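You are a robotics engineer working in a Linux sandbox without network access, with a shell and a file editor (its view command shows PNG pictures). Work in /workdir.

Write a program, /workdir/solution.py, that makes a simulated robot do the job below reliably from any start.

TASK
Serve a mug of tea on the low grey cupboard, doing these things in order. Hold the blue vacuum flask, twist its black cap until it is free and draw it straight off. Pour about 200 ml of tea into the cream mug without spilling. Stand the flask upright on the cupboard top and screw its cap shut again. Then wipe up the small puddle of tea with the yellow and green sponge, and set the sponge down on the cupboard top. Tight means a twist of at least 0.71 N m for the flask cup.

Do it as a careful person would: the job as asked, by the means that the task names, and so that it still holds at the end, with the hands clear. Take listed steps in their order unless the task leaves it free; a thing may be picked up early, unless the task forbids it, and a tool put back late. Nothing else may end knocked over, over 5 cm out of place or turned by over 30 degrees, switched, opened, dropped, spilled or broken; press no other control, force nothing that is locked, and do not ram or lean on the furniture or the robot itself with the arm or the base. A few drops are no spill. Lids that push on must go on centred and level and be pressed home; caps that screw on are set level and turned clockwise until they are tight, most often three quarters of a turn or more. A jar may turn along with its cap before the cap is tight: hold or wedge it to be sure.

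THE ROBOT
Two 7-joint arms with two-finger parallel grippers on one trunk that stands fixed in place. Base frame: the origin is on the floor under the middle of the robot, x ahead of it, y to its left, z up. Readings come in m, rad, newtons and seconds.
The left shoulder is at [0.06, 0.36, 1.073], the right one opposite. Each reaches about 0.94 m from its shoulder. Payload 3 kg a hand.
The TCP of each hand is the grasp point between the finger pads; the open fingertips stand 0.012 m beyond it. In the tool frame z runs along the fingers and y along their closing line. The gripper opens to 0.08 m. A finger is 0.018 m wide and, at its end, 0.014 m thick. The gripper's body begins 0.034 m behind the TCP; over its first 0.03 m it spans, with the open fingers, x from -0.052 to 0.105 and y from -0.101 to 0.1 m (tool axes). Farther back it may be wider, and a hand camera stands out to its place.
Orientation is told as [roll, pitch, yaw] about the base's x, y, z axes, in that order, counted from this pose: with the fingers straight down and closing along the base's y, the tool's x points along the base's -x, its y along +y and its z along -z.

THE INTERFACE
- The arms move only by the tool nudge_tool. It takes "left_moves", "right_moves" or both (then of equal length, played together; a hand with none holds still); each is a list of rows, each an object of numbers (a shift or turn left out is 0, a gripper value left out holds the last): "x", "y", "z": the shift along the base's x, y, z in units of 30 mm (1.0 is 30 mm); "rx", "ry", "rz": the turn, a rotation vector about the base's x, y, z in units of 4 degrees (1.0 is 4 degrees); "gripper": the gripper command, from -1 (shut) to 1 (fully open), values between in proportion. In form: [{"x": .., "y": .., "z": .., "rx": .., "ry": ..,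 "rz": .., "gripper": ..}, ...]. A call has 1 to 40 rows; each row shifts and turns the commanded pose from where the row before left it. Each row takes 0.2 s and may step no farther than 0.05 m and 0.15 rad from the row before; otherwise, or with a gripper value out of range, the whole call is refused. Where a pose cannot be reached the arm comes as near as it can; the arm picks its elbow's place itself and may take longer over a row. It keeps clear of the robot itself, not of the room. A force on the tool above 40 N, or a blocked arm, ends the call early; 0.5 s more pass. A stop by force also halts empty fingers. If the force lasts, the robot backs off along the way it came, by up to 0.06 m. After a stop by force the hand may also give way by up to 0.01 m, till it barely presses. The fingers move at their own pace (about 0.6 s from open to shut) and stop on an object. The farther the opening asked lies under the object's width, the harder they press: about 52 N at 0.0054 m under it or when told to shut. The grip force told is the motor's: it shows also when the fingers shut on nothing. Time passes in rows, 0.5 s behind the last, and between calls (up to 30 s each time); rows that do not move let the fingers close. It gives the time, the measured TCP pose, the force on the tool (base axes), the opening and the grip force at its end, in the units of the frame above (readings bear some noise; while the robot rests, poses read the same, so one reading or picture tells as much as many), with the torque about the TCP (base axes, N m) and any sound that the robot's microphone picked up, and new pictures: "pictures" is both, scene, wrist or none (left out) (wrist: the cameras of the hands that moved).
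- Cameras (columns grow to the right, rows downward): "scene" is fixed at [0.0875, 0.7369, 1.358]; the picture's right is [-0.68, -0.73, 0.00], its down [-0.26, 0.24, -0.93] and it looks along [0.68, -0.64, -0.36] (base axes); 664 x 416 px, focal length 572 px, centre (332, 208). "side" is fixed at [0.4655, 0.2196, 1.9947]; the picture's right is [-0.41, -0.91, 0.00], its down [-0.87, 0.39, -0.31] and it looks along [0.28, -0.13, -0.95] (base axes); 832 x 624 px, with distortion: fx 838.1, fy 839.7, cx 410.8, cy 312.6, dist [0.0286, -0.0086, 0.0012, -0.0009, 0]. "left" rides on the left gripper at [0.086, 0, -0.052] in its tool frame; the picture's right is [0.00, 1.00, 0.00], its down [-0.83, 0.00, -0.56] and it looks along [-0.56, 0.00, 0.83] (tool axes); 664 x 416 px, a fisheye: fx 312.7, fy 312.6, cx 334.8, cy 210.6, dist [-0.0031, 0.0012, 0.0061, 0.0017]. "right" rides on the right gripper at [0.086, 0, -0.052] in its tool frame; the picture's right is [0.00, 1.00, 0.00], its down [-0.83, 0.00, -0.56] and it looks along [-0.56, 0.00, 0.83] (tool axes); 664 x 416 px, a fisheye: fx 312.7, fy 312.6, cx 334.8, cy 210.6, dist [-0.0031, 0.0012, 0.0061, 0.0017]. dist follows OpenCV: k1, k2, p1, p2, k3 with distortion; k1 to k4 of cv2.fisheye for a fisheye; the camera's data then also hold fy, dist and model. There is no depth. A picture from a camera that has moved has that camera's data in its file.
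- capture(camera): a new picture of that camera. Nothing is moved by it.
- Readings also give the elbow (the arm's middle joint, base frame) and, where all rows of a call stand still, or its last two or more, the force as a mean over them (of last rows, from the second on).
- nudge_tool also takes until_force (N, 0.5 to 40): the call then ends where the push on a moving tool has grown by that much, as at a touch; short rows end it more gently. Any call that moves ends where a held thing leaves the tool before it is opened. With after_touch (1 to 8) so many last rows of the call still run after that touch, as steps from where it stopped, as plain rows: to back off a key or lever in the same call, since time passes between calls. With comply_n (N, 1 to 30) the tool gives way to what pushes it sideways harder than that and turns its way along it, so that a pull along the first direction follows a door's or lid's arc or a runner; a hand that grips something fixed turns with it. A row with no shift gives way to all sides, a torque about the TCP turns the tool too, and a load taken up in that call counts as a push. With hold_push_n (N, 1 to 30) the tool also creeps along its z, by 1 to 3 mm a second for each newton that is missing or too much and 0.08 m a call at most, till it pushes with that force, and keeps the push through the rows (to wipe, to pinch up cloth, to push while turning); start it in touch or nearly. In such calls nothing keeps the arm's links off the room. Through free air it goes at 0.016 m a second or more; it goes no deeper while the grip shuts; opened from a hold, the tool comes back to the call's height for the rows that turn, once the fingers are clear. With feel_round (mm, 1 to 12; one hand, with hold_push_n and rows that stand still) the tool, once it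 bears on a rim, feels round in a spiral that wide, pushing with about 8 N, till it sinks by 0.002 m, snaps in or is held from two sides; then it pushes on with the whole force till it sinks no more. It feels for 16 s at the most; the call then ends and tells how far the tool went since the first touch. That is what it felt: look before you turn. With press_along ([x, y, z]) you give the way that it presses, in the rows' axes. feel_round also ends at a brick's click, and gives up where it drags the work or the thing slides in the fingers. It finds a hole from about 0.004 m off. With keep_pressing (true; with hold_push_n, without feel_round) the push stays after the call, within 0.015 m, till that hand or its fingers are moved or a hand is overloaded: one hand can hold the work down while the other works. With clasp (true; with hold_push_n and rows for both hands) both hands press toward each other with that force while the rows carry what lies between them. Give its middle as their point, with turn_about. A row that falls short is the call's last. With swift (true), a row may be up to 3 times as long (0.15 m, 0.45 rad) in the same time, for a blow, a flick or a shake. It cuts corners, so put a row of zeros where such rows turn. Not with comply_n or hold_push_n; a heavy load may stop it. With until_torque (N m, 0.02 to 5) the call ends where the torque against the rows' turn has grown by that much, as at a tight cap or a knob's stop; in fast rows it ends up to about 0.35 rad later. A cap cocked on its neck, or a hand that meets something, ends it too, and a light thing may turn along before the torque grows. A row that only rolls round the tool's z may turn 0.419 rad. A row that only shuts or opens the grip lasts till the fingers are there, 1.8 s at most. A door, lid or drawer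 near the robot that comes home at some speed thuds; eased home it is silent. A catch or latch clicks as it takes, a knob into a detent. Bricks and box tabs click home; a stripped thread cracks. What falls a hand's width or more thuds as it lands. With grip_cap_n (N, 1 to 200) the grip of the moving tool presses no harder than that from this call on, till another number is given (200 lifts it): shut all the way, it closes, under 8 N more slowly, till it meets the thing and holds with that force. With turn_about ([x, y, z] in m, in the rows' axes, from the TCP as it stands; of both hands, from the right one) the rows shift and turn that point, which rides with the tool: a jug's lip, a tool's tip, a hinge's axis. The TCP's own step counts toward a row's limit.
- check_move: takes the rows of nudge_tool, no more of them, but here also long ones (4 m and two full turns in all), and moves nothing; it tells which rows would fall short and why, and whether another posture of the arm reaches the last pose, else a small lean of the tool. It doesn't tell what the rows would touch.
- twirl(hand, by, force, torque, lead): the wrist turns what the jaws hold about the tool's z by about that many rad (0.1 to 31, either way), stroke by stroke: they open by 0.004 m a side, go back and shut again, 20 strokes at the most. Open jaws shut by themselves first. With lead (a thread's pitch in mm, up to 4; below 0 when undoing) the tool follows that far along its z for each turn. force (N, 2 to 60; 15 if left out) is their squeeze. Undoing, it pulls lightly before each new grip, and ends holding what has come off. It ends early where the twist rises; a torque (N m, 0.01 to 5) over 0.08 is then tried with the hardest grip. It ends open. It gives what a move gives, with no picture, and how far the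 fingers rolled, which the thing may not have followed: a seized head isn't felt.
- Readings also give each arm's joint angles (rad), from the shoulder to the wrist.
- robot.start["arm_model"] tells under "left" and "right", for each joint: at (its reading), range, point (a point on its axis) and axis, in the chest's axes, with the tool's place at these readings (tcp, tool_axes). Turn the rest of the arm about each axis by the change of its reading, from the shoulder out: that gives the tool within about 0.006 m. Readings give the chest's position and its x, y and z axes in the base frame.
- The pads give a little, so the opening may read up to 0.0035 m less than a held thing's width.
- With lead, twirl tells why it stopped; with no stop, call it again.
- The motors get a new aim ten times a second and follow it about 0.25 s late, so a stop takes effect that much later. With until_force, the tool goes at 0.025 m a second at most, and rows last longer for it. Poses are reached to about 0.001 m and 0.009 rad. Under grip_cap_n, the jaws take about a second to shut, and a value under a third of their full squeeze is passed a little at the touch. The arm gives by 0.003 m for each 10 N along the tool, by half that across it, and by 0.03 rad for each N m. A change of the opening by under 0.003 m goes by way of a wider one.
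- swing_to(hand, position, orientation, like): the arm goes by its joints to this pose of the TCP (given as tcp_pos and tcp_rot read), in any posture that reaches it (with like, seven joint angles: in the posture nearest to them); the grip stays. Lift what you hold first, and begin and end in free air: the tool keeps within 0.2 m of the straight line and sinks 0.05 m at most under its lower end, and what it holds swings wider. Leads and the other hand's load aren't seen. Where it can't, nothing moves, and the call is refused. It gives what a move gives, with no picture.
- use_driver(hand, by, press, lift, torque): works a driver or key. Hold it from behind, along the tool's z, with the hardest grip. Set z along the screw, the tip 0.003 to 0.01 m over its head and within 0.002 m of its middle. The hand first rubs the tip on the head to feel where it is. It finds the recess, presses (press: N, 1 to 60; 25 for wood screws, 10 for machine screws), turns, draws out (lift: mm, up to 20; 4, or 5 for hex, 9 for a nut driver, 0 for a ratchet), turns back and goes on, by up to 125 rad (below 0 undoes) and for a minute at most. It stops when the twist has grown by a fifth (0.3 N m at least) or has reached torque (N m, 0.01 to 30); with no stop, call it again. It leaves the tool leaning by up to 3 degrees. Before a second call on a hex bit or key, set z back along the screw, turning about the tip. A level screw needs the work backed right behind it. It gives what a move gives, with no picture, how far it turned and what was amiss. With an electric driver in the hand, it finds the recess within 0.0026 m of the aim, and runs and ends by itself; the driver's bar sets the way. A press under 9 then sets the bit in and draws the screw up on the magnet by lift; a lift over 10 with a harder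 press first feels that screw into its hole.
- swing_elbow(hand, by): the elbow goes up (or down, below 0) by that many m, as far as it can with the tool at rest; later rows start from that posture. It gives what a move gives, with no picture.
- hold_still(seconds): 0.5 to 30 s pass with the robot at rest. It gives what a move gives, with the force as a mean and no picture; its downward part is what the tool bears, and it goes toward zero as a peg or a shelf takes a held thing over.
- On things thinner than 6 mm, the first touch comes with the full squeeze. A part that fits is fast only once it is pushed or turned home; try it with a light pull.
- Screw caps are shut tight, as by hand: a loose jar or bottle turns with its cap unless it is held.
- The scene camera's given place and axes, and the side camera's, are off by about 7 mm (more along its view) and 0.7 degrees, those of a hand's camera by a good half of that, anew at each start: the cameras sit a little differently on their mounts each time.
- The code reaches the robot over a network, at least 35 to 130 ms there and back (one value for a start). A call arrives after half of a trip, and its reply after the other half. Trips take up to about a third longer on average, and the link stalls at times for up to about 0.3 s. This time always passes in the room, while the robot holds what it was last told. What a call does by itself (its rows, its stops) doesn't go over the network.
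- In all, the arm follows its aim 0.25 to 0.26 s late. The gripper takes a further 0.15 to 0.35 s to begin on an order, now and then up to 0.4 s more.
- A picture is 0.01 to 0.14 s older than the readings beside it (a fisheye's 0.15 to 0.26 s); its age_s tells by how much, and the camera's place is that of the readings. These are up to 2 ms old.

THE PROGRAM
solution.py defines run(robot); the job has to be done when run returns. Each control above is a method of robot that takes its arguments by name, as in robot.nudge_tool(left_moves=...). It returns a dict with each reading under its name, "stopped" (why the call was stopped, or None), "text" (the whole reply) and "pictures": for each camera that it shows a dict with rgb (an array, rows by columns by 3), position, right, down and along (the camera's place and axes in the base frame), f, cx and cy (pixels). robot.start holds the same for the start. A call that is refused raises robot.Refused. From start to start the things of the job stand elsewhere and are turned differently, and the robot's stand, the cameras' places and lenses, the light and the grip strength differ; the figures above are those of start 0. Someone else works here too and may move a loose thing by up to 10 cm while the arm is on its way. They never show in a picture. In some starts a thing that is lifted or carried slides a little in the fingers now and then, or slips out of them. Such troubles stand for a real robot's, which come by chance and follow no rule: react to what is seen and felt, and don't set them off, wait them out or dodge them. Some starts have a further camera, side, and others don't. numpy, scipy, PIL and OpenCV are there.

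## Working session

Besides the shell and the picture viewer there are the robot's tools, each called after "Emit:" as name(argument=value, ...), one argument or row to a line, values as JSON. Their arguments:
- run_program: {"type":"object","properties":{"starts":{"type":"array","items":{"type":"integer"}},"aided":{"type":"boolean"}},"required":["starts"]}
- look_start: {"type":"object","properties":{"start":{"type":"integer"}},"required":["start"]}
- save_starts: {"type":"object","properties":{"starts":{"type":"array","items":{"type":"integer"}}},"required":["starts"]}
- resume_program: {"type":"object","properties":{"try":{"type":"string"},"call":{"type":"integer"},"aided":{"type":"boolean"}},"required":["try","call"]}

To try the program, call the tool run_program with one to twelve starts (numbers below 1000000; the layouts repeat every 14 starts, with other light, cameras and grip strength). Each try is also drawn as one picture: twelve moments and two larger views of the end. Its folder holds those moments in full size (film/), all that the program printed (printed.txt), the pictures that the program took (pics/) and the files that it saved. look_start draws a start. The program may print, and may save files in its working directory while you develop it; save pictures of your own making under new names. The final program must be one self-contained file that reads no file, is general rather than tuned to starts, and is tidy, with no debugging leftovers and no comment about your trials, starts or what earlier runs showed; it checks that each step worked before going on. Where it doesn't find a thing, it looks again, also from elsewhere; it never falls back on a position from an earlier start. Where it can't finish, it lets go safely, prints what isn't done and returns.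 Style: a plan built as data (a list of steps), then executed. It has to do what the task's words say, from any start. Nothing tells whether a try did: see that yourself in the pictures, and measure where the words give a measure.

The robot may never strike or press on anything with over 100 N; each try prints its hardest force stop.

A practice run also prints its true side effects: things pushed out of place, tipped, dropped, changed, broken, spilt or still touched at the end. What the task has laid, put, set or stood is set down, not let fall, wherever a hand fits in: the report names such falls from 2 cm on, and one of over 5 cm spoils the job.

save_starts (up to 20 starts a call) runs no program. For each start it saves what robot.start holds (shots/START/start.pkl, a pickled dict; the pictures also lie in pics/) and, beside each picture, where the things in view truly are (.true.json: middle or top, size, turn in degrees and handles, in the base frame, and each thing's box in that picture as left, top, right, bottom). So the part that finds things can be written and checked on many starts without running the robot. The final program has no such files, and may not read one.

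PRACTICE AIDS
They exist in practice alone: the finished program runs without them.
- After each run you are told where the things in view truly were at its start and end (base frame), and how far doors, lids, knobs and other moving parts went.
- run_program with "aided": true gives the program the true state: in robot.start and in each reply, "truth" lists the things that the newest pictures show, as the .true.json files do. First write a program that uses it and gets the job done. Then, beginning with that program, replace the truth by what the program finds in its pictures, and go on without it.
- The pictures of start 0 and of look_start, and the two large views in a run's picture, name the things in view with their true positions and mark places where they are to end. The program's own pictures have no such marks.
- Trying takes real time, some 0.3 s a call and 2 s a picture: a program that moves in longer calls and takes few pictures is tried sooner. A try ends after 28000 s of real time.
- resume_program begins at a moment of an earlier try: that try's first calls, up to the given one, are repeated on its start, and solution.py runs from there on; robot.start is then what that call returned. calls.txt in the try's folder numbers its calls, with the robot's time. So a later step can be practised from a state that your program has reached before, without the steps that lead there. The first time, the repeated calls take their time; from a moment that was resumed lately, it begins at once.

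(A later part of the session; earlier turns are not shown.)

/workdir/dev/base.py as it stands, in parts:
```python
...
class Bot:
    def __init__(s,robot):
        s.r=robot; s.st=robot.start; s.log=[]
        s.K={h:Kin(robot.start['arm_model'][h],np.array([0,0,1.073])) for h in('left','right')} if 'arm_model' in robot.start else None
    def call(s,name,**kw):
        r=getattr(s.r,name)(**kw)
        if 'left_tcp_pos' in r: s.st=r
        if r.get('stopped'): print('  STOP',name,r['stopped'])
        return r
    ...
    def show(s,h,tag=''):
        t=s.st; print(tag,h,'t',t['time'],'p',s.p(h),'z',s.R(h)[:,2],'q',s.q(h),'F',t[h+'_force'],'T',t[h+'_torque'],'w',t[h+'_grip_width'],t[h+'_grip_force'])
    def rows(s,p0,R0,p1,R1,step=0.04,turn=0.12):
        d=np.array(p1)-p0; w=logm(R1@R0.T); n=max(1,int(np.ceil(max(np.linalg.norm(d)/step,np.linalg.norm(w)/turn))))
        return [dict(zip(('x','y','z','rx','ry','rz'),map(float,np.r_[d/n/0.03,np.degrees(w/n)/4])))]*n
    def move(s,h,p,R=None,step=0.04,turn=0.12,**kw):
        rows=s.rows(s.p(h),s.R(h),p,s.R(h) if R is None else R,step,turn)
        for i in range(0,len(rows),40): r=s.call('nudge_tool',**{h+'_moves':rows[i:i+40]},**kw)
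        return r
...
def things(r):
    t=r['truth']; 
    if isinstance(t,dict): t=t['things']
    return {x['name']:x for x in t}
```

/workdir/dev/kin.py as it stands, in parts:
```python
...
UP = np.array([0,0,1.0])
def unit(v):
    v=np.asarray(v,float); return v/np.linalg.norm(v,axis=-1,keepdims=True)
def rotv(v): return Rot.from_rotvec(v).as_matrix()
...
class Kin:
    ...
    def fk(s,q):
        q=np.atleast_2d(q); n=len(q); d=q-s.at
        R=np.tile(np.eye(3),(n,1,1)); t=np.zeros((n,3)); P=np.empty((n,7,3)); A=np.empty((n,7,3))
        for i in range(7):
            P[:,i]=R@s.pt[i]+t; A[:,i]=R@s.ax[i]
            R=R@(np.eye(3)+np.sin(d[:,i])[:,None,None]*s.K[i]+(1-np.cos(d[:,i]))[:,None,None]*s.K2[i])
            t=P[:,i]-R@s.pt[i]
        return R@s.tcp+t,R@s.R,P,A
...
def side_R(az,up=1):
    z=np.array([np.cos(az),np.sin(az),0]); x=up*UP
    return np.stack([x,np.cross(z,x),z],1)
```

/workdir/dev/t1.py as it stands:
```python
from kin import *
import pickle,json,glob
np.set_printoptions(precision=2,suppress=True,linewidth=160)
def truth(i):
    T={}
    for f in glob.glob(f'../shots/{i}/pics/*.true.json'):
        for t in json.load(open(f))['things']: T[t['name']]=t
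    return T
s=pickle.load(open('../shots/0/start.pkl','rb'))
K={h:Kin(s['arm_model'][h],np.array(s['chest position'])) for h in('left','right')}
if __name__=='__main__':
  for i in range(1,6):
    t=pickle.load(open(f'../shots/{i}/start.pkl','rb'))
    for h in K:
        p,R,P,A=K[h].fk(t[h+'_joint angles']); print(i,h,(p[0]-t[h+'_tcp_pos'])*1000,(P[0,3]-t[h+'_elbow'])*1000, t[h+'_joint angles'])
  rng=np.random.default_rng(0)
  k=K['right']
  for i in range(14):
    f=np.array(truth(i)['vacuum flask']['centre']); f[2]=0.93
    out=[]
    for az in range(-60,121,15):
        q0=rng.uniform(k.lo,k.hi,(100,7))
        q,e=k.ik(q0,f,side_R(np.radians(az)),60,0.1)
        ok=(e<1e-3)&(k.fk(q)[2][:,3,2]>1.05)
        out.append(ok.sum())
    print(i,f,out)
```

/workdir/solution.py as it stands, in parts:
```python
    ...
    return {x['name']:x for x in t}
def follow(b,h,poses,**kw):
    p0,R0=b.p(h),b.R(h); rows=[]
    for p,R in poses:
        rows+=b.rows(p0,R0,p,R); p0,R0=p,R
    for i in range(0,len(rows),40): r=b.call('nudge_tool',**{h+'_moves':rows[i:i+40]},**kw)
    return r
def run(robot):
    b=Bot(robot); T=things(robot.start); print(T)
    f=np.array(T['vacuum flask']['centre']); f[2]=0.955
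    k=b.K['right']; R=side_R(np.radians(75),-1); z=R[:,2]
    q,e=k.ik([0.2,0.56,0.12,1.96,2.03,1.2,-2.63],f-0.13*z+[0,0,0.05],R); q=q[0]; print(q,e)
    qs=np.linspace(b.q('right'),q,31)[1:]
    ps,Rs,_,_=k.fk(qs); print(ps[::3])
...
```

```bash
cd /workdir; ls runs/002_start10 runs/002_start10/pics; cut -c1-420 runs/002_start10/printed.txt | tail -n +2 | grep -v "^left_\|^right_\|^chest"; cat runs/002_start10/calls.txt | cut -c1-120 | tail -5
```

```text
runs/002_start10:
calls.txt
film
film.png
pics
printed.txt
solution.py

runs/002_start10/pics:
000_left.json
000_left.png
000_right.json
000_right.png
000_scene.json
000_scene.png
000_side.json
000_side.png
009_right.json
009_right.png
009_scene.json
009_scene.png
010_right.json
010_right.png
025_right.json
025_right.png
025_scene.json
025_scene.png
026_right.json
026_right.png
026_scene.json
026_scene.png
031_left.json
031_left.png
031_scene.json
031_scene.png
032_left.json
032_left.png
032_scene.json
032_scene.png
033_left.json
033_left.png
033_scene.json
033_scene.png
036_scene.json
036_scene.png
037_left.json
037_left.png
[ 0.0523  0.3198  0.0401  2.2146  1.8572  1.3627 -2.5665] [0.]
[[ 0.5908 -0.2413  1.2582]
 [ 0.5867 -0.2104  1.2177]
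 [ 0.5821 -0.1818  1.1842]
 [ 0.5787 -0.1567  1.1566]
 [ 0.578  -0.1358  1.1336]
 [ 0.5806 -0.1202  1.1134]
 [ 0.5866 -0.1103  1.0941]
 [ 0.5954 -0.1069  1.0738]
 [ 0.6059 -0.1102  1.0511]
 [ 0.6163 -0.1202  1.0249]]
{'stopped': None, 'text': 'every row is in reach', 'every row is in reach': '', 'truth': [{'name': 'vacuum flask', 'centre': [0.656, -0.005, 0.926], 'size': [0.076, 0.076, 0.253], 'yaw': 90.0, 'tilt': 0, 'foot_top_z': [0.8, 1.053]}, {'name': 'mug', 'centre': [0.815, -0.23, 0.847], 'size': [0.116, 0.078, 0.095], 'yaw': -137.0, 'tilt': 0, 'foot_top_z': [0.8, 0.895], 'handles': [[0.776, -0.267, 0.855]]}, {'name': 'low c
 right t 1.7 p [ 0.5851 -0.2     1.2063] z [-0.1666  0.2794 -0.9456] q [ 0.094  0.024  0.089  1.693  0.309  1.546 -0.258] F [-1.0, 0.0, 0.7] T [0.0, -0.02, 0.0] w 0.08 0.0
   plan [ 0.0912  0.0258  0.0892  1.6916  0.312   1.5505 -0.2603] [ 0.5851 -0.2005  1.2058]
 right t 3.2 p [ 0.579  -0.1571  1.1561] z [-0.2924  0.5499 -0.7824] q [ 0.066  0.091  0.094  1.791  0.621  1.522 -0.724] F [-0.1, 0.0, -0.7] T [0.02, 0.02, 0.0] w 0.08 0.0
   plan [ 0.0834  0.0846  0.0794  1.7962  0.6211  1.5129 -0.7215] [ 0.5787 -0.1567  1.1566]
 right t 4.8 p [ 0.579  -0.1251  1.1203] z [-0.2969  0.7669 -0.569 ] q [ 0.035  0.141  0.112  1.904  0.923  1.468 -1.18 ] F [0.3, 0.0, 0.1] T [-0.01, -0.02, -0.04] w 0.08 0.1
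   plan [ 0.0756  0.1434  0.0695  1.9008  0.9301  1.4754 -1.1828] [ 0.5793 -0.1248  1.1199]
 right t 6.3 p [ 0.59   -0.1088  1.0862] z [-0.2037  0.924  -0.3238] q [-0.003  0.208  0.136  2.005  1.23   1.428 -1.644] F [0.1, -1.0, -0.6] T [0.01, 0.0, 0.03] w 0.08 0.1
   plan [ 0.0679  0.2022  0.0597  2.0054  1.2392  1.4378 -1.644 ] [ 0.5893 -0.1085  1.0875]
 right t 7.9 p [ 0.6054 -0.1101  1.0519] z [-0.0053  0.9922 -0.1244] q [-0.037  0.26   0.154  2.114  1.532  1.377 -2.105] F [0.5, 0.3, -0.2] T [0.01, -0.01, 0.01] w 0.08 0.0
   plan [ 0.0601  0.261   0.0499  2.11    1.5482  1.4003 -2.1053] [ 0.6059 -0.1102  1.0511]
 right t 9.4 p [ 0.6212 -0.1303  1.0053] z [ 0.2598  0.9657 -0.0007] q [-0.061  0.321  0.161  2.217  1.838  1.332 -2.569] F [-0.3, 0.5, 0.4] T [0.0, 0.01, -0.04] w 0.08 0.1
   plan [ 0.0523  0.3198  0.0401  2.2146  1.8572  1.3627 -2.5665] [ 0.6224 -0.1306  1.005 ]
 right t 10.4 p [ 0.6238 -0.1301  0.9547] z [ 0.2569  0.9664 -0.0001] q [-0.059  0.447  0.154  2.175  1.836  1.349 -2.662] F [-0.5, 0.4, 0.3] T [-0.03, 0.03, 0.0] w 0.08 0.0
time: 10.4
right joints allow a turn about the tool's z of: [4.712, -0.873]
 right t 11.3 p [ 0.6404 -0.0619  0.954 ] z [ 0.254   0.9672 -0.0009] q [ 0.024  0.508  0.213  2.075  1.927  1.244 -2.658] F [-0.1, 0.0, -0.3] T [-0.01, -0.02, 0.0] w 0.08 0.0
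0.5 right t 12.4 p [ 0.6404 -0.062   0.9541] z [ 0.2569  0.9664 -0.0027] q [ 0.024  0.506  0.213  2.075  1.929  1.243 -2.658] F [-0.1, -0.2, -0.7] T [0.04, -0.01, 0.0] w 0.08 0.1
0.5 right t 13.4 p [ 0.6404 -0.062   0.9541] z [ 0.2569  0.9664 -0.0027] q [ 0.024  0.506  0.213  2.075  1.929  1.243 -2.658] F [0.5, 0.0, -0.5] T [0.02, 0.04, 0.01] w 0.08 0.1
0.5 right t 14.5 p [ 0.6404 -0.062   0.9541] z [ 0.2579  0.9662 -0.0027] q [ 0.024  0.506  0.213  2.075  1.929  1.243 -2.658] F [0.8, 0.0, 0.3] T [-0.02, 0.01, -0.01] w 0.08 0.1
2 right t 17.0 p [ 0.6404 -0.062   0.9541] z [ 0.2559  0.9667 -0.0027] q [ 0.024  0.506  0.213  2.075  1.929  1.243 -2.658] F [-0.2, 0.4, -0.1] T [0.03, -0.03, -0.04] w 0.08 0.0
2 right t 19.6 p [ 0.6404 -0.062   0.9541] z [ 0.2569  0.9664 -0.0027] q [ 0.024  0.506  0.213  2.075  1.929  1.243 -2.658] F [0.3, 0.3, 0.6] T [0.0, 0.0, 0.04] w 0.08 0.1
2 right t 22.1 p [ 0.6404 -0.062   0.9541] z [ 0.2569  0.9664 -0.0027] q [ 0.024  0.506  0.213  2.075  1.929  1.243 -2.658] F [0.3, 0.5, -1.1] T [0.02, -0.02, -0.01] w 0.08 0.0
10 right t 32.7 p [ 0.6404 -0.062   0.9541] z [ 0.2569  0.9664 -0.0027] q [ 0.024  0.506  0.213  2.075  1.929  1.243 -2.658] F [0.4, 1.2, 0.4] T [0.01, 0.01, -0.01] w 0.08 0.0
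10 right t 43.2 p [ 0.6404 -0.062   0.9541] z [ 0.2579  0.9662 -0.0027] q [ 0.024  0.506  0.213  2.075  1.929  1.243 -2.658] F [0.1, 0.5, 0.2] T [-0.03, 0.0, 0.02] w 0.08 0.1
10 right t 53.7 p [ 0.6404 -0.062   0.9541] z [ 0.2579  0.9662 -0.0027] q [ 0.024  0.506  0.213  2.075  1.929  1.243 -2.658] F [-0.8, 0.8, -0.1] T [0.0, 0.01, 0.01] w 0.08 0.1
 right t 56.5 p [ 0.6539 -0.0109  0.956 ] z [ 0.2646  0.9644 -0.0038] q [ 0.089  0.562  0.25   1.976  1.991  1.154 -2.646] F [0.1, 0.3, 0.0] T [-0.03, 0.02, 0.02] w 0.08 0.0
 right t 58.2 p [ 0.6542 -0.0113  0.9559] z [0.2656 0.9641 0.0037] q [ 0.087  0.565  0.25   1.976  1.995  1.161 -2.648] F [-0.5, -0.1, 0.1] T [0.02, 0.01, -0.02] w 0.0733 48.8
 right t 60.8 p [ 0.6542 -0.0113  0.9559] z [0.2656 0.9641 0.0037] q [ 0.087  0.565  0.25   1.976  1.995  1.161 -2.648] F [0.2, 0.0, -0.4] T [0.01, 0.02, 0.01] w 0.0733 48.6
 right t 63.3 p [ 0.6542 -0.0113  0.9559] z [0.2656 0.9641 0.0037] q [ 0.087  0.565  0.25   1.976  1.995  1.161 -2.648] F [0.7, 0.6, 0.0] T [0.01, 0.0, 0.01] w 0.0733 49.0
 right t 65.8 p [ 0.6542 -0.0113  0.9559] z [0.2656 0.9641 0.0037] q [ 0.087  0.565  0.25   1.976  1.995  1.161 -2.648] F [-0.1, -0.1, -0.3] T [-0.02, 0.02, 0.03] w 0.0733 49.4
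 left t 68.2 p [ 0.6563 -0.0051  1.139 ] z [-0.002  0.002 -1.   ] q [ 0.344  0.499  0.293  1.213 -0.141  1.45   0.62 ] F [0.2, -0.1, -0.1] T [0.0, 0.03, -0.03] w 0.0801 0.0
 left t 72.8 p [ 0.6557 -0.0052  1.0384] z [ 0.  0. -1.] q [ 0.332  0.515  0.281  1.449 -0.147  1.199  0.632] F [-0.3, -0.1, -0.5] T [0.02, 0.01, -0.02] w 0.0801 0.0
 left t 74.3 p [ 0.6557 -0.0052  1.0384] z [ 0.  0. -1.] q [ 0.332  0.515  0.281  1.45  -0.147  1.197  0.63 ] F [0.1, 0.7, -0.4] T [0.0, 0.02, -0.01] w 0.0732 48.9
 right t 74.3 p [ 0.6542 -0.0114  0.9559] z [0.2656 0.9641 0.0028] q [ 0.087  0.565  0.25   1.976  1.995  1.161 -2.648] F [0.2, 0.1, 0.7] T [-0.05, 0.05, -0.01] w 0.0733 49.0
  STOP twirl it turns too hard, or the strokes slip, at about 1.38 N m
time: 86.6
fingers rolled: -0.105
strokes: 2
stopped: it turns too hard, or the strokes slip, at about 1.38 N m
{'stopped': 'it turns too hard, or the strokes slip, at about 1.38 N m', 'time': 86.6, 'left_tcp_pos': [0.6558, -0.0066, 1.039], 'left_tcp_rot': [0.0, 0.002, 0.192], 'left_force': [0.0, 0.7, -0.7], 'left_mean force': [0.56, -0.32, -0.13], 'left_torque': [-0.03, -0.01, 0.03], 'left_grip_width': 0.0799, 'left_grip_force': 0.0, 'left_joint angles': [0.36, 0.515, 0.246, 1.442, -0.127, 1.203, 0.813], 'left_elbow': [0.2659
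 left t 86.6 p [ 0.6558 -0.0066  1.039 ] z [-0.002  -0.0004 -1.    ] q [ 0.36   0.515  0.246  1.442 -0.127  1.203  0.813] F [0.0, 0.7, -0.7] T [-0.03, -0.01, 0.03] w 0.0799 0.0
 right t 86.6 p [ 0.6544 -0.011   0.9558] z [0.2588 0.9659 0.0034] q [ 0.087  0.567  0.248  1.972  1.988  1.164 -2.646] F [0.5, -0.2, -0.1] T [0.01, -0.02, -0.02] w 0.0729 47.1
dict_keys(['stopped', 'text', 'taken', 'truth', 'pictures'])
[{'name': 'vacuum flask', 'centre': [0.655, -0.007, 0.926], 'size': [0.076, 0.076, 0.253], 'yaw': 94.0, 'tilt': 0, 'foot_top_z': [0.8, 1.053]}, {'name': 'mug', 'centre': [0.815, -0.23, 0.847], 'size': [0.116, 0.078, 0.095], 'yaw': -137.0, 'tilt': 0, 'foot_top_z': [0.8, 0.895], 'handles': [[0.776, -0.267, 0.855]]}, {'name': 'low cupboard top', 'top': [0.795, 0.05, 0.8], 'size': [0.79, 0.39], 'yaw': -90.0}, {'name': 's
25 72.8 s nudge_tool
26 74.3 s nudge_tool
27 86.6 s twirl
28 86.6 s capture
29 86.7 s capture
```

View /workdir/runs/002_start10/film.png

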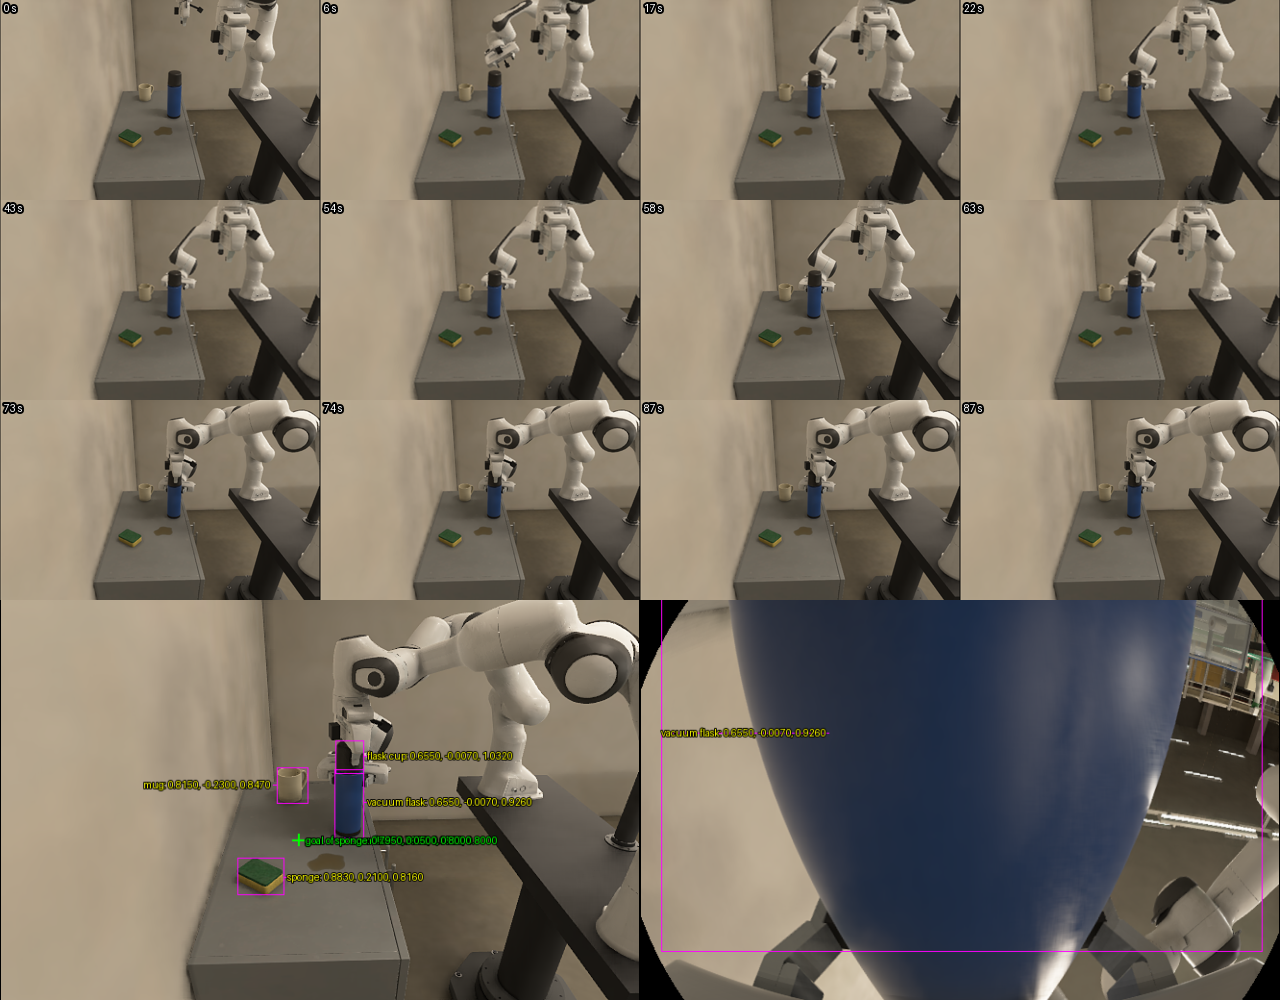

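```bash
cd /workdir/dev; python3 - <<'E'
import pickle
s=pickle.load(open('../shots/0/start.pkl','rb'))
open('model.py','w').write('MODEL='+repr(s['arm_model'])+'\n')
b=open('base.py').read()
b=b.replace("s.K={h:Kin(robot.start['arm_model'][h],np.array([0,0,1.073])) for h in('left','right')} if 'arm_model' in robot.start else None","s.K={h:Kin(MODEL[h],np.array([0,0,1.073])) for h in('left','right')}")
b=b.replace("'F',t[h+'_force']","'F',t.get(h+'_mean force',t[h+'_force'])")
b+='''
def follow(b,h,poses,**kw):
    p0,R0=b.p(h),b.R(h); rows=[]
    for p,R in poses:
        rows+=b.rows(p0,R0,p,R); p0,R0=p,R
    for i in range(0,len(rows),40): r=b.call('nudge_tool',**{h+'_moves':rows[i:i+40]},**kw)
    return r
def tr(b,names=('vacuum flask','flask cup')):
    T=things(b.st); return [(T[n]['centre'],T[n].get('yaw'),T[n].get('tilt')) for n in names if n in T]
def extra(r): return [l for l in r['text'].split('\\n') if not l.startswith(('left_','right_','chest','time'))]
'''
open('base.py','w').write(b)
E
grep -n "mean force" -r ../runs/002_start10/printed.txt | cut -c1-100 | head -3
cat > e2.py <<'E'
def run(robot):
    b=Bot(robot)
    def sh(r):
        t=b.st; print(round(t['time'],1),'yaw',t['left_tcp_rot'][2],'p',b.p('left'),'F',t['left_force'],'T',t['left_torque'],'Tr',t['right_torque'],'Fr',t['right_force'],t['left_grip_width'],tr(b),extra(r))
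    for i in range(6):
        r=b.call('nudge_tool',left_moves=[{'rz':0.5}]*2); sh(r)
    for i in range(4):
        r=b.call('nudge_tool',left_moves=[{'rz':2}]*2); sh(r)
    for i in range(5):
        r=b.call('twirl',hand='left',by=-3,force=40,lead=-3); sh(r)
        if r['left_grip_width']<0.078: break
    b.call('capture',camera='scene')
    r=b.call('nudge_tool',left_moves=[{'z':0.2}]*15,until_force=8,pictures='both'); sh(r)
E
cat kin.py model.py base.py e2.py > ../solution.py
```

```text
71:left_mean force: [0.56, -0.32, -0.13]
80:right_mean force: [-0.54, 0.33, 0.38]
91:{'stopped': 'it turns too hard, or the strokes slip, at about 1.38 N m', 'time': 86.6, 'left_tcp_
```

Emit:
resume_program(
  try="002_start10",
  call=26,
  aided=true,
)

```text
start 10: the program ran to its end; ended at 138 s after 14 calls; force stops 0; side effects: flask is still touched; flask/cap is still touched; sponge was laid on the spill, not wiped over it; picture: runs/003_start10/film.png
truly, at the start (base frame, m): vacuum flask middle [0.656, -0.005, 0.926], turned 90.0 degrees; mug middle [0.815, -0.23, 0.847], turned -137.0 degrees; low cupboard top top [0.795, 0.05, 0.8], turned -90.0 degrees; sponge middle [0.883, 0.21, 0.816]; flask cup middle [0.656, -0.005, 1.032], turned 90.0 degrees
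truly, at the end (base frame, m): vacuum flask middle [0.657, -0.003, 0.926], turned 100.0 degrees; mug middle [0.815, -0.23, 0.847], turned -137.0 degrees; low cupboard top top [0.795, 0.05, 0.8], turned -90.0 degrees; sponge middle [0.883, 0.21, 0.816]; flask cup middle [0.656, -0.003, 1.131], turned 161.0 degrees
-1.4, 2.3, 0.5] T [0.05, 0.03, -1.31] Tr [-0.03, -0.14, 1.36] Fr [2.3, -1.5, 0.1] 0.0732 [([0.656, -0.004, 0.927], 102.0, 0), ([0.656, -0.004, 1.032], 108.0, 0)] ["left joints allow a turn about the tool's z of: [4.887, -1.222]"]
80.1 yaw 0.384 p [ 0.6559 -0.0045  1.0387] F [-1.0, 3.6, 0.4] T [0.0, -0.04, -1.12] Tr [0.05, -0.14, 1.16] Fr [1.1, -3.3, 0.6] 0.0732 [([0.656, -0.004, 0.927], 102.0, 0), ([0.656, -0.005, 1.032], 112.0, 0)] ["left joints allow a turn about the tool's z of: [5.061, -1.047]"]
81.1 yaw 0.696 p [ 0.6566 -0.0044  1.0389] F [-0.4, 3.9, 0.4] T [0.01, -0.03, -0.03] Tr [0.05, -0.17, 0.09] Fr [0.8, -2.4, 0.7] 0.0732 [([0.657, -0.004, 0.927], 100.0, 0), ([0.657, -0.004, 1.032], 130.0, 0)] ["left joints allow a turn about the tool's z of: [5.236, -0.873]"]
82.0 yaw 0.977 p [ 0.6566 -0.0042  1.039 ] F [0.2, 2.7, 1.0] T [-0.02, 0.02, 0.04] Tr [-0.03, -0.09, 0.07] Fr [0.6, -3.4, 1.0] 0.0732 [([0.657, -0.004, 0.927], 100.0, 0), ([0.657, -0.004, 1.032], 146.0, 0)] ["left joints allow a turn about the tool's z of: [5.585, -0.524]"]
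83.1 yaw 1.259 p [ 0.6566 -0.0045  1.0392] F [0.3, 2.0, 1.4] T [-0.03, 0.02, -0.05] Tr [-0.09, -0.13, 0.09] Fr [0.9, -2.8, 1.1] 0.0732 [([0.657, -0.004, 0.927], 100.0, 0), ([0.657, -0.004, 1.033], 162.0, 0)] ["left joints allow a turn about the tool's z of: [5.76, -0.349]"]
84.0 yaw 1.537 p [ 0.6568 -0.0041  1.0394] F [-0.4, 1.5, 2.0] T [-0.09, 0.03, -0.07] Tr [-0.01, -0.02, 0.02] Fr [1.8, -1.9, -0.4] 0.0732 [([0.657, -0.004, 0.927], 100.0, 0), ([0.657, -0.004, 1.033], 178.0, 0)] ["left joints allow a turn about the tool's z of: [6.109, 0.0]"]
114.3 yaw -0.698 p [ 0.6563 -0.0031  1.041 ] F [0.3, 0.5, -1.1] T [0.02, -0.02, -0.01] Tr [0.01, 0.01, 0.03] Fr [0.3, 0.1, 0.8] 0.0799 [([0.657, -0.003, 0.926], 100.0, 0), ([0.657, -0.003, 1.035], -10.0, 0)] ['fingers rolled: -3.002', 'strokes: 3']
  STOP twirl it has come off its thread and is still held
133.7 yaw 0.206 p [ 0.6561 -0.0031  1.0476] F [0.1, 0.1, -0.8] T [-0.02, -0.04, -0.02] Tr [-0.03, -0.05, 0.04] Fr [0.0, 0.4, -0.8] 0.0727 [([0.657, -0.003, 0.926], 100.0, 0), ([0.657, -0.003, 1.041], 161.0, 0)] ['fingers rolled: -3.002', 'strokes: 3', 'stopped: it has come off its thread and is still held']
137.9 yaw 0.206 p [ 0.6558 -0.0026  1.1374] F [-0.2, -0.6, -0.5] T [-0.03, 0.03, 0.0] Tr [0.01, -0.01, -0.02] Fr [0.3, -0.4, 0.8] 0.0726 [([0.657, -0.003, 0.926], 100.0, 0), ([0.656, -0.003, 1.131], 161.0, 0)] ["left joints allow a turn about the tool's z of: [4.712, -1.396]"]
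```

```bash
cd /workdir; head -6 runs/003_start10/printed.txt | cut -c1-260; ls runs/003_start10/pics; cat runs/003_start10/calls.txt | tail -4; python3 -c "
import cv2,numpy as np,glob
fs=sorted(glob.glob('runs/003_start10/pics/*scene.png'))
a=cv2.imread(fs[-1])[60:300,280:440]
l=cv2.imread(sorted(glob.glob('runs/003_start10/pics/*left.png'))[-1])
r=cv2.imread('runs/002_start10/pics/010_right.png')
a=cv2.resize(a,(555,832),interpolation=cv2.INTER_CUBIC)
cv2.imwrite('z.png',np.hstack([a,np.vstack([l,r])]))
"
```

```text
75.3 yaw 0.037 p [ 0.6556 -0.0052  1.0385] F [-2.6, 0.1, 0.1] T [0.01, -0.01, -1.09] Tr [0.04, 0.03, 1.03] Fr [3.0, -0.8, -0.3] 0.0732 [([0.656, -0.005, 0.927], 92.0, 0), ([0.656, -0.005, 1.032], 92.0, 0)] ["left joints allow a turn about the tool's z of: [4.7
76.3 yaw 0.112 p [ 0.6555 -0.0055  1.0384] F [-2.4, -0.3, 0.0] T [0.01, 0.05, -0.9] Tr [0.0, -0.19, 0.86] Fr [3.0, 1.1, -0.8] 0.0732 [([0.656, -0.006, 0.927], 96.0, 0), ([0.656, -0.006, 1.032], 97.0, 0)] ["left joints allow a turn about the tool's z of: [4.712
77.2 yaw 0.166 p [ 0.6553 -0.0052  1.0385] F [-1.4, -0.7, -0.8] T [-0.01, 0.0, -1.33] Tr [0.05, -0.1, 1.22] Fr [3.2, 0.3, 0.7] 0.0732 [([0.655, -0.006, 0.927], 97.0, 0), ([0.655, -0.005, 1.032], 100.0, 0)] ["left joints allow a turn about the tool's z of: [4.7
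78.2 yaw 0.257 p [ 0.6562 -0.0041  1.0386] F [-0.2, -0.5, -0.8] T [0.04, 0.02, -0.79] Tr [-0.01, -0.12, 0.78] Fr [1.4, -0.5, 0.6] 0.0732 [([0.656, -0.004, 0.927], 100.0, 0), ([0.656, -0.004, 1.032], 105.0, 0)] ["left joints allow a turn about the tool's z of: 
79.1 yaw 0.309 p [ 0.6559 -0.0042  1.0386] F [-1.4, 2.3, 0.5] T [0.05, 0.03, -1.31] Tr [-0.03, -0.14, 1.36] Fr [2.3, -1.5, 0.1] 0.0732 [([0.656, -0.004, 0.927], 102.0, 0), ([0.656, -0.004, 1.032], 108.0, 0)] ["left joints allow a turn about the tool's z of: [4
80.1 yaw 0.384 p [ 0.6559 -0.0045  1.0387] F [-1.0, 3.6, 0.4] T [0.0, -0.04, -1.12] Tr [0.05, -0.14, 1.16] Fr [1.1, -3.3, 0.6] 0.0732 [([0.656, -0.004, 0.927], 102.0, 0), ([0.656, -0.005, 1.032], 112.0, 0)] ["left joints allow a turn about the tool's z of: [5.
037_left.json
037_left.png
037_scene.json
037_scene.png
053_scene.json
053_scene.png
054_left.json
054_left.png
054_scene.json
054_scene.png
37 114.3 s twirl
38 133.7 s twirl
39 133.8 s capture
40 137.9 s nudge_tool
```

View /workdir/z.png

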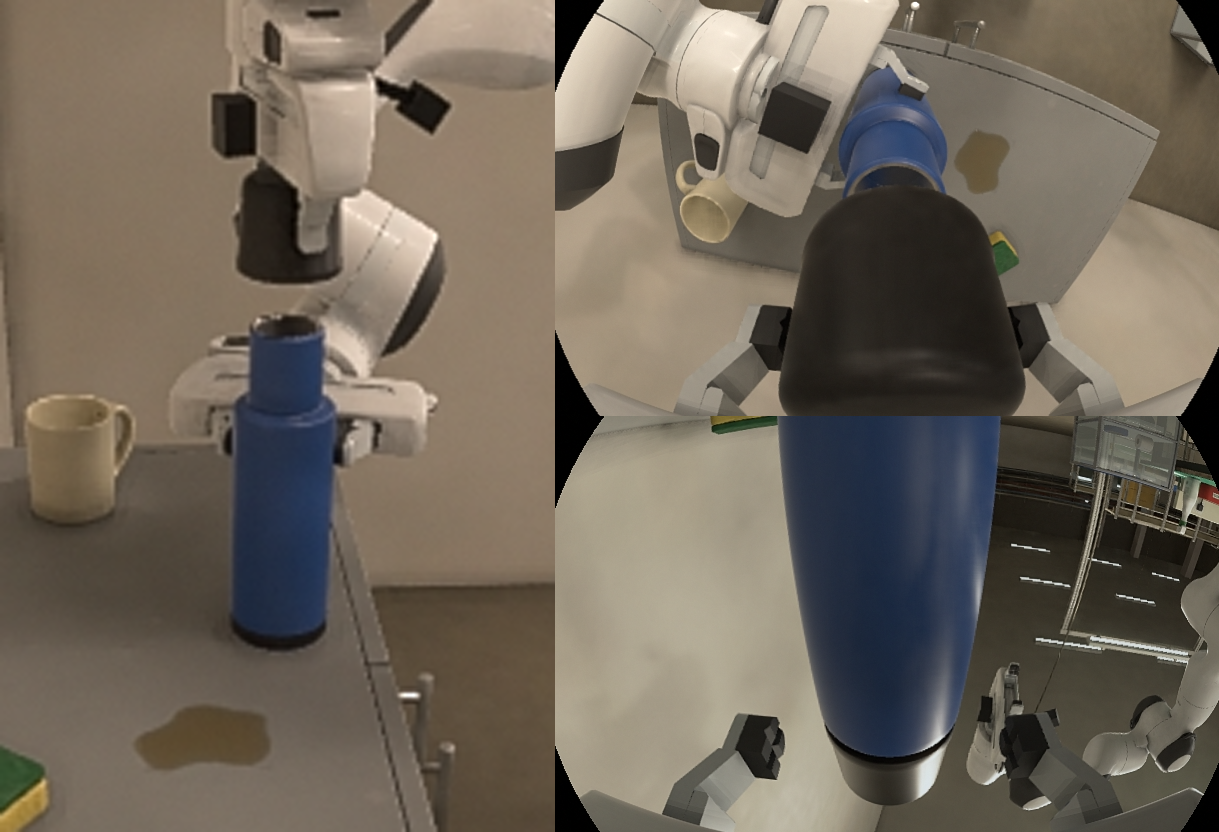

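```bash
cd /workdir/dev; cat > e3.py <<'E'
def run(robot):
    b=Bot(robot); T=things(robot.start); h='right'
    f=np.array(T['vacuum flask']['centre']); m=np.array(T['mug']['centre'])
    p0,R0=b.p(h),b.R(h)
    lip0=np.array([f[0],f[1],1.053])
    b.move('left',[0.70,0.15,1.2]); 
    for t in (2,10,10): r=b.call('hold_still',seconds=t); b.show(h,'table'); 
    print(r['text'])
    b.move(h,p0+[0,0,0.03],step=0.01)
    for t in (2,2,2,10,10,30): b.call('hold_still',seconds=t); b.show(h,t)
    z=R0[:,2].copy(); z[2]=0; z=unit(z); d=np.cross(z,UP)
    edge=R0.T@(lip0+0.026*d-p0)
    def pose(a):
        a=np.radians(a); R=rotv(z*a)@R0
        hz=np.interp(np.degrees(a),[0,30,50,70,90],[1.083,1.03,0.965,0.935,0.92])
        back=np.interp(np.degrees(a),[0,40,90],[0.06,0.01,0.012])
        lip=np.array([m[0],m[1],hz])-back*d
        return lip-R@edge,R
    b.move(h,*pose(0),step=0.02); b.call('hold_still',seconds=10); b.show(h,'at mug')
    a0=0
    for a in [15,30,40]+list(range(44,100,2)):
        follow(b,h,[pose(x) for x in np.linspace(a0,a,max(3,(a-a0)//2+1))[1:]]); a0=a
        if a in (60,66,72,78,84): b.call('capture',camera='side'); b.call('capture',camera='scene')
        r=b.call('hold_still',seconds=6); t=b.st
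        print(a,t['time'],t[h+'_mean force'],t[h+'_torque'],t[h+'_grip_width'],tr(b,['vacuum flask']),extra(r))
        if a==15: w0=t[h+'_mean force'][2]
        if t[h+'_mean force'][2]-w0>2.0: break
    follow(b,h,[pose(x) for x in np.linspace(a0,0,20)[1:]])
    b.call('hold_still',seconds=30); b.show(h,'end'); print(things(b.st))
    b.call('capture',camera='side')
E
cat kin.py model.py base.py e3.py > ../solution.py
```

```text
(no output)
```

Emit:
resume_program(
  try="003_start10",
  call=40,
  aided=true,
)

```text
start 10: the program ran to its end; ended at 297 s after 22 calls; force stops 0; side effects: flask is still touched; flask/cap is still touched; sponge was laid on the spill, not wiped over it; picture: runs/004_start10/film.png
truly, at the start (base frame, m): vacuum flask middle [0.656, -0.005, 0.926], turned 90.0 degrees; mug middle [0.815, -0.23, 0.847], turned -137.0 degrees; low cupboard top top [0.795, 0.05, 0.8], turned -90.0 degrees; sponge middle [0.883, 0.21, 0.816]; flask cup middle [0.656, -0.005, 1.032], turned 90.0 degrees
truly, at the end (base frame, m): vacuum flask middle [0.732, -0.207, 0.956], turned 101.0 degrees; mug middle [0.817, -0.228, 0.847], turned -137.0 degrees; low cupboard top top [0.795, 0.05, 0.8], turned -90.0 degrees; sponge middle [0.883, 0.21, 0.816]; flask cup middle [0.702, 0.15, 1.193], turned 162.0 degrees
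5] z [0.2607 0.9654 0.0017] q [ 0.086  0.503  0.255  1.991  1.984  1.147 -2.604] F [0.14, -0.12, -7.11] T [-0.03, 0.02, -0.01] w 0.0717 41.0
2 right t 169.6 p [ 0.6545 -0.0111  0.9855] z [0.2607 0.9654 0.0017] q [ 0.086  0.503  0.255  1.991  1.984  1.147 -2.604] F [-0.02, 0.03, -6.92] T [-0.06, 0.01, 0.0] w 0.0717 41.0
2 right t 172.1 p [ 0.6545 -0.0112  0.9855] z [0.2607 0.9654 0.0017] q [ 0.086  0.503  0.255  1.991  1.984  1.147 -2.604] F [0.02, -0.12, -6.99] T [-0.08, 0.01, -0.02] w 0.0717 41.0
10 right t 182.7 p [ 0.6545 -0.0112  0.9855] z [0.2607 0.9654 0.0017] q [ 0.086  0.503  0.255  1.991  1.984  1.147 -2.604] F [0.02, 0.04, -7.0] T [-0.05, 0.03, 0.03] w 0.0717 41.4
10 right t 193.2 p [ 0.6545 -0.0111  0.9855] z [0.2607 0.9654 0.0017] q [ 0.086  0.503  0.255  1.991  1.984  1.147 -2.604] F [-0.05, -0.05, -7.07] T [-0.07, 0.0, 0.03] w 0.0717 41.1
30 right t 223.8 p [ 0.6545 -0.0111  0.9855] z [0.2607 0.9654 0.0017] q [ 0.086  0.503  0.255  1.991  1.984  1.147 -2.604] F [-0.02, 0.04, -7.14] T [-0.1, 0.0, -0.04] w 0.0717 41.4
at mug right t 237.1 p [ 0.7286 -0.2159  0.9851] z [0.2586 0.9659 0.0087] q [-0.147  0.606  0.086  1.822  1.686  1.421 -2.442] F [-0.04, 0.04, -7.16] T [-0.07, 0.01, -0.01] w 0.0717 41.2
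15 245.5 [0.06, -0.11, -7.16] [-0.13, -0.08, -0.05] 0.0717 [([0.72, -0.204, 0.942], 100.0, 15)] []
30 254.0 [0.01, 0.06, -7.1] [-0.13, -0.24, 0.01] 0.0717 [([0.71, -0.202, 0.934], 97.0, 30)] []
40 262.1 [-0.28, -0.52, -5.12] [-0.16, -0.23, -0.03] 0.0717 [([0.707, -0.201, 0.917], 95.0, 40)] []
end right t 297.0 p [ 0.7297 -0.2149  0.9857] z [0.2598 0.9657 0.0018] q [-0.159  0.606  0.103  1.819  1.676  1.405 -2.428] F [-0.07, -0.05, -7.11] T [-0.06, 0.0, 0.0] w 0.0717 41.3
{'vacuum flask': {'name': 'vacuum flask', 'centre': [0.732, -0.207, 0.956], 'size': [0.076, 0.076, 0.253], 'yaw': 101.0, 'tilt': 0, 'foot_top_z': [0.83, 1.083]}, 'mug': {'name': 'mug', 'centre': [0.817, -0.228, 0.847], 'size': [0.116, 0.078, 0.095], 'yaw': -137.0, 'tilt': 0, 'foot_top_z': [0.8, 0.895], 'handles': [[0.778, -0.265, 0.855]]}, 'low cupboard top': {'name': 'low cupboard top', 'top': [0.795, 0.05, 0.8], 'size': [0.79, 0.39], 'yaw': -90.0}, 'sponge': {'name': 'sponge', 'centre': [0.883, 0.21, 0.816], 'corners': [[0.865, 0.261, 0.803], [0.829, 0.213, 0.817], [0.901, 0.159, 0.829], [0.937, 0.207, 0.803]], 'top_z': 0.832}, 'flask cup': {'name': 'flask cup', 'centre': [0.702, 0.15, 1.193], 'size': [0.074, 0.072, 0.066], 'yaw': 162.0, 'tilt': 0, 'foot_top_z': [1.16, 1.227]}}
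```

```bash
cd /workdir/dev; cat > body.py <<'E'
def hand_balls(width):
    b=[(0,y,-0.054,0.021) for y in np.linspace(-0.081,0.081,7)]
    b+=[(0,y,-0.083,0.029) for y in np.linspace(-0.075,0.075,5)]
    b+=[(0.089,0,-0.057,0.023),(0.055,0,-0.08,0.014),(-0.036,0,-0.063,0.025),(0,0,-0.13,0.046),(0,0,-0.17,0.048),(0,0,-0.207,0.05),(0,0,-0.24,0.05)]
    for s in(-1,1):
        b+=[(0,s*(width/2+0.007),0.003,0.010),(0,s*(width/2+0.013),-0.013,0.012),(0,s*(width/2+0.016),-0.028,0.012),(0,s*0.06,-0.125,0.03),
            (0.01,s*0.093,-0.043,0.009),(-0.01,s*0.093,-0.043,0.009)]
    return np.array(b)
ARM_R=np.array([0.056,0.058,0.045,0.05,0.06,0.06,0.065,0.065,0.065,0.065,0.07])
def arm_balls(P,A):
    w=P[:,4]; a5=A[:,4]*np.sign(np.sum(A[:,4]*(P[:,3]-w),1))[:,None]; a6=A[:,5]
    return np.stack([w,w+0.072*a6,w+0.085*a6+0.08*a5,w+0.05*a6+0.16*a5,w+0.23*a5,w+0.31*a5,P[:,3]+0.055*A[:,3],P[:,3]-0.055*A[:,3],
        0.7*P[:,2]+0.3*P[:,0],0.4*P[:,2]+0.6*P[:,0],P[:,0]],1)
E
cat > cam.py <<'E'
import cv2
class Cam:
    def __init__(s,d):
        s.o=np.array(d['position'],float); s.R=Rot.from_matrix(np.stack([d['right'],d['down'],d['along']],1)).as_matrix()
        s.K=np.array([[d['f'],0,d['cx']],[0,d.get('fy',d['f']),d['cy']],[0,0,1.0]]); s.fish=d.get('model')=='fisheye'
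        s.dist=np.array(d.get('dist',np.zeros(5)),float); s.rgb=d.get('rgb')
    def project(s,X):
        X=np.asarray(X,float); c=(X.reshape(-1,3)-s.o)@s.R
        if s.fish:
            r=np.hypot(c[:,0],c[:,1])+1e-12; t=np.arctan2(r,c[:,2]); t2=t*t; k=s.dist
            uv=c[:,:2]*(t*(1+t2*(k[0]+t2*(k[1]+t2*(k[2]+t2*k[3]))))/r)[:,None]
            uv=uv*[s.K[0,0],s.K[1,1]]+s.K[:2,2]
        else: uv=cv2.projectPoints(c,np.zeros(3),np.zeros(3),s.K,s.dist)[0][:,0]
        return uv.reshape(X.shape[:-1]+(2,))
E
cat > t3.py <<'E'
from t1 import *
exec(open('body.py').read()); exec(open('cam.py').read())
def draw(im,c,qs,sc):
    for h,q in qs.items():
        p,R,P,A=K[h].fk(q); hb=hand_balls(0.08)
        C=np.vstack([hb[:,:3]@R[0].T+p[0],arm_balls(P,A)[0]]); r=np.r_[hb[:,3],ARM_R]
        for x,rr in zip(C,r):
            d=(x-c.o)@c.R[:,2]
            if d<0.1: continue
            u=(c.project(x)+0.0)*sc
            cv2.circle(im,(int(u[0]),int(u[1])),int(c.K[0,0]*rr/d*sc),(0,0,255),1,cv2.LINE_AA)
ims=[]
for i,n,roi in((1,'side',(380,0,832,420)),(7,'side',(0,0,520,620)),(4,'scene',(330,0,664,260)),(1,'scene',(330,0,664,260))):
    s=pickle.load(open(f'../shots/{i}/start.pkl','rb')); c=Cam(s['pictures'][n]); sc=2
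    im=cv2.resize(c.rgb[...,::-1],None,fx=sc,fy=sc); draw(im,c,{h:s[h+'_joint angles'] for h in K},sc)
    im=im[roi[1]*sc:roi[3]*sc,roi[0]*sc:roi[2]*sc]; ims.append(cv2.resize(im,(int(im.shape[1]*520/im.shape[0]),520),interpolation=cv2.INTER_AREA))
a=np.hstack(ims[:2]); b=np.hstack(ims[2:]); a=cv2.copyMakeBorder(a,0,0,0,b.shape[1]-a.shape[1],0)
cv2.imwrite('../z.png',np.vstack([a,b]))
E
python3 t3.py
```

```text
(no output)
```

View /workdir/z.png

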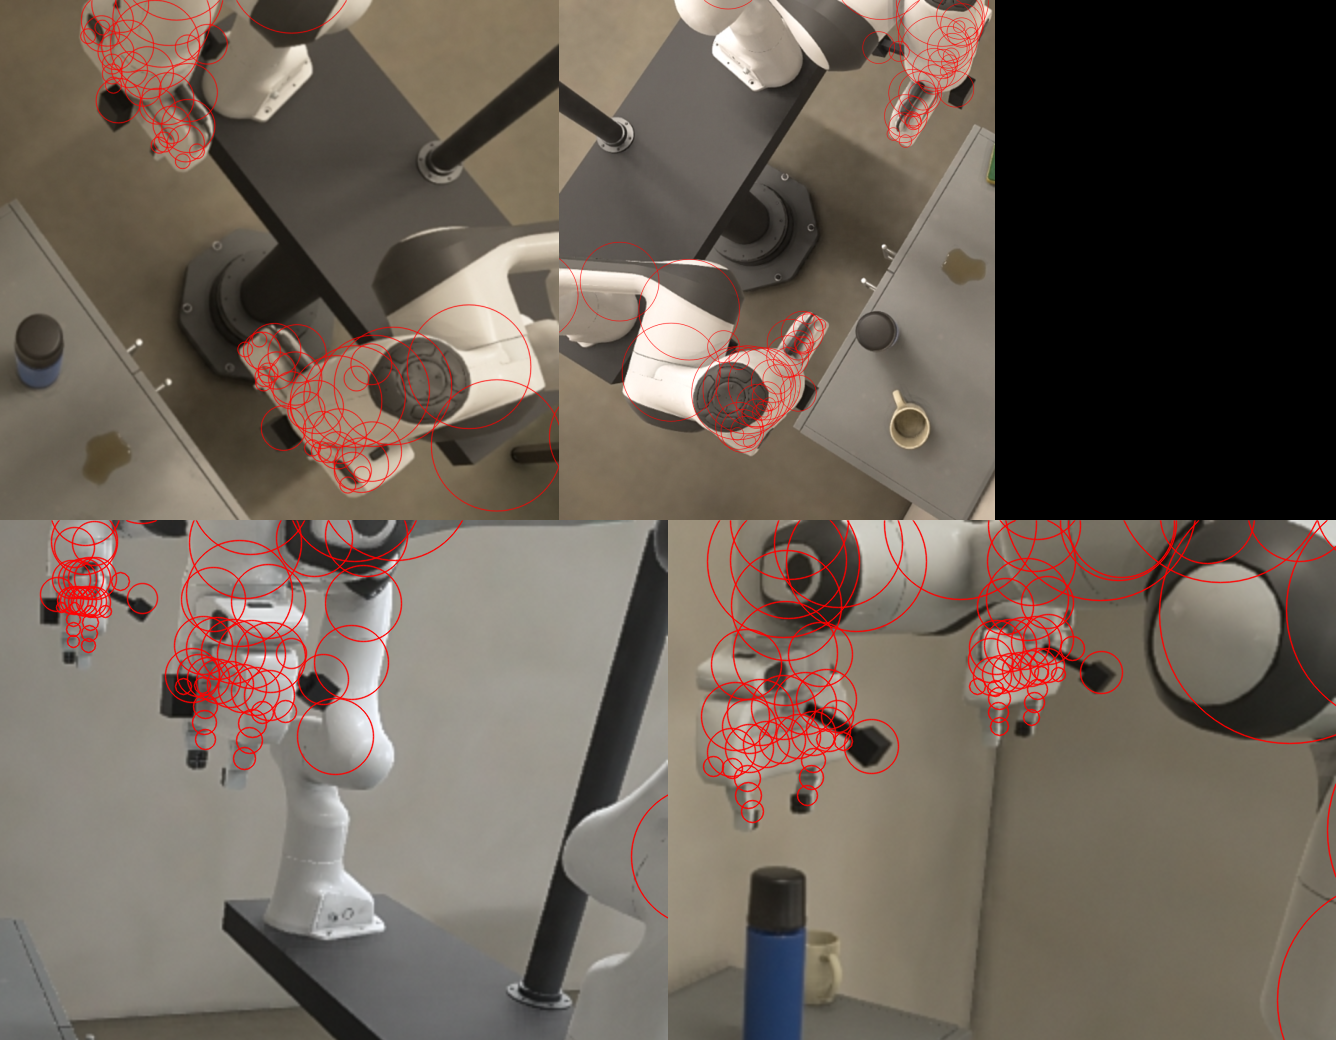

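```bash
cd /workdir/dev; cat >> body.py <<'E'
def cyl_sd(P,c,r,z1):
    a=np.hypot(P[...,0]-c[0],P[...,1]-c[1])-r; b=P[...,2]-z1
    return np.hypot(np.maximum(a,0),np.maximum(b,0))+np.minimum(np.maximum(a,b),0)
def flask_balls():
    b=[(0,0,z,0.038) for z in np.linspace(0.038,0.16,5)]+[(0,0,0.2,0.028),(0,0,0.225,0.028)]
    for z,r in((0.008,0.03),(0.187,0.03),(0.245,0.02)):
        b+=[(r*np.cos(t),r*np.sin(t),z,0.009) for t in np.arange(8)*np.pi/4]
    return np.array(b)
E
cat > t4.py <<'E'
from t1 import *
exec(open('body.py').read())
R0=side_R(np.pi/2,-1); z=R0[:,2]; d=np.cross(z,UP)
for gh in (0.125,0.14,0.155,0.17):
  for hd in (None,-135,-100,180):
    hb=hand_balls(0.074); B=np.vstack([np.c_[hb[:,:3]@R0.T+[0,-0.004,gh],hb[:,3]],flask_balls()])
    out=[]
    for a in range(30,100,10):
        C=(B[:,:3]-[0.027,0,0.253])@rotv(z*np.radians(a)).T
        for hz in np.arange(0.9,1.1,0.002):
            P=C+[-0.012,0,hz]
            sd=np.minimum(cyl_sd(P,(0,0),0.039,0.895),P[:,2]-0.8)
            if hd is not None:
                for rr in(0.05,0.06,0.07): sd=np.minimum(sd,cyl_sd(P,rr*np.array([np.cos(np.radians(hd)),np.sin(np.radians(hd))]),0.008,0.887))
            if (sd-B[:,3]).min()>0.008: break
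        out.append(round(hz-0.895,3))
    print(gh,hd,np.array(out)*1000)
E
python3 t4.py
sed -i 's/hz=np.interp.*/hz=np.interp(np.degrees(a),[0,30,40,50,60,70,80,90],[1.083,1.07,1.055,1.035,1.01,0.985,0.96,0.93])/; s/for t in (2,10,10): r=b.call/for t in (10,): r=b.call/; s/for t in (2,2,2,10,10,30)/for t in (10,)/; s/    print(r\[.text.\])//' e3.py; cat kin.py model.py base.py e3.py > ../solution.py; head -3 ../runs/004_start10/printed.txt | cut -c1-200
```

```text
0.125 None [163. 113.  83.  49.  33.  15.  11.]
0.125 -135 [163. 159. 139.  49.  33.  15.  11.]
0.125 -100 [163. 113.  83.  49.  33.  15.  11.]
0.125 180 [163. 123.  83.  53.  35.  25.  13.]
0.14 None [153. 129.  83.  49.  27.  15.  11.]
0.14 -135 [153. 147. 139. 115.  27.  15.  11.]
0.14 -100 [153. 129.  83.  49.  27.  15.  11.]
0.14 180 [153. 129.  97.  53.  35.  25.  13.]
0.155 None [143. 123.  83.  49.  21.  15.  11.]
0.155 -135 [143. 135. 129. 115.  93.  15.  11.]
0.155 -100 [143. 127.  83.  49.  21.  15.  11.]
0.155 180 [143. 123.  91.  75.  35.  25.  13.]
0.17 None [137. 127. 107.  49.  21.  15.  11.]
0.17 -135 [137. 127. 121. 113.  97.  79.  11.]
0.17 -100 [137. 127. 107.  49.  21.  15.  11.]
0.17 180 [143. 127. 107.  73.  59.  39.  15.]
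table right t 142.1 p [ 0.6544 -0.0112  0.956 ] z [0.2607 0.9654 0.0031] q [ 0.087  0.567  0.248  1.972  1.988  1.164 -2.649] F [-0.07, 0.2, 0.18] T [0.0, -0.05, -0.04] w 0.0717 41.2
table right t 152.6 p [ 0.6544 -0.0112  0.956 ] z [0.2588 0.9659 0.0031] q [ 0.087  0.567  0.248  1.972  1.988  1.164 -2.649] F [0.05, 0.27, -0.01] T [0.01, 0.03, -0.02] w 0.0717 41.3
table right t 163.1 p [ 0.6544 -0.0112  0.956 ] z [0.2588 0.9659 0.003 ] q [ 0.087  0.567  0.248  1.972  1.988  1.164 -2.649] F [-0.06, 0.17, 0.17] T [-0.02, 0.03, 0.01] w 0.0717 41.4
```

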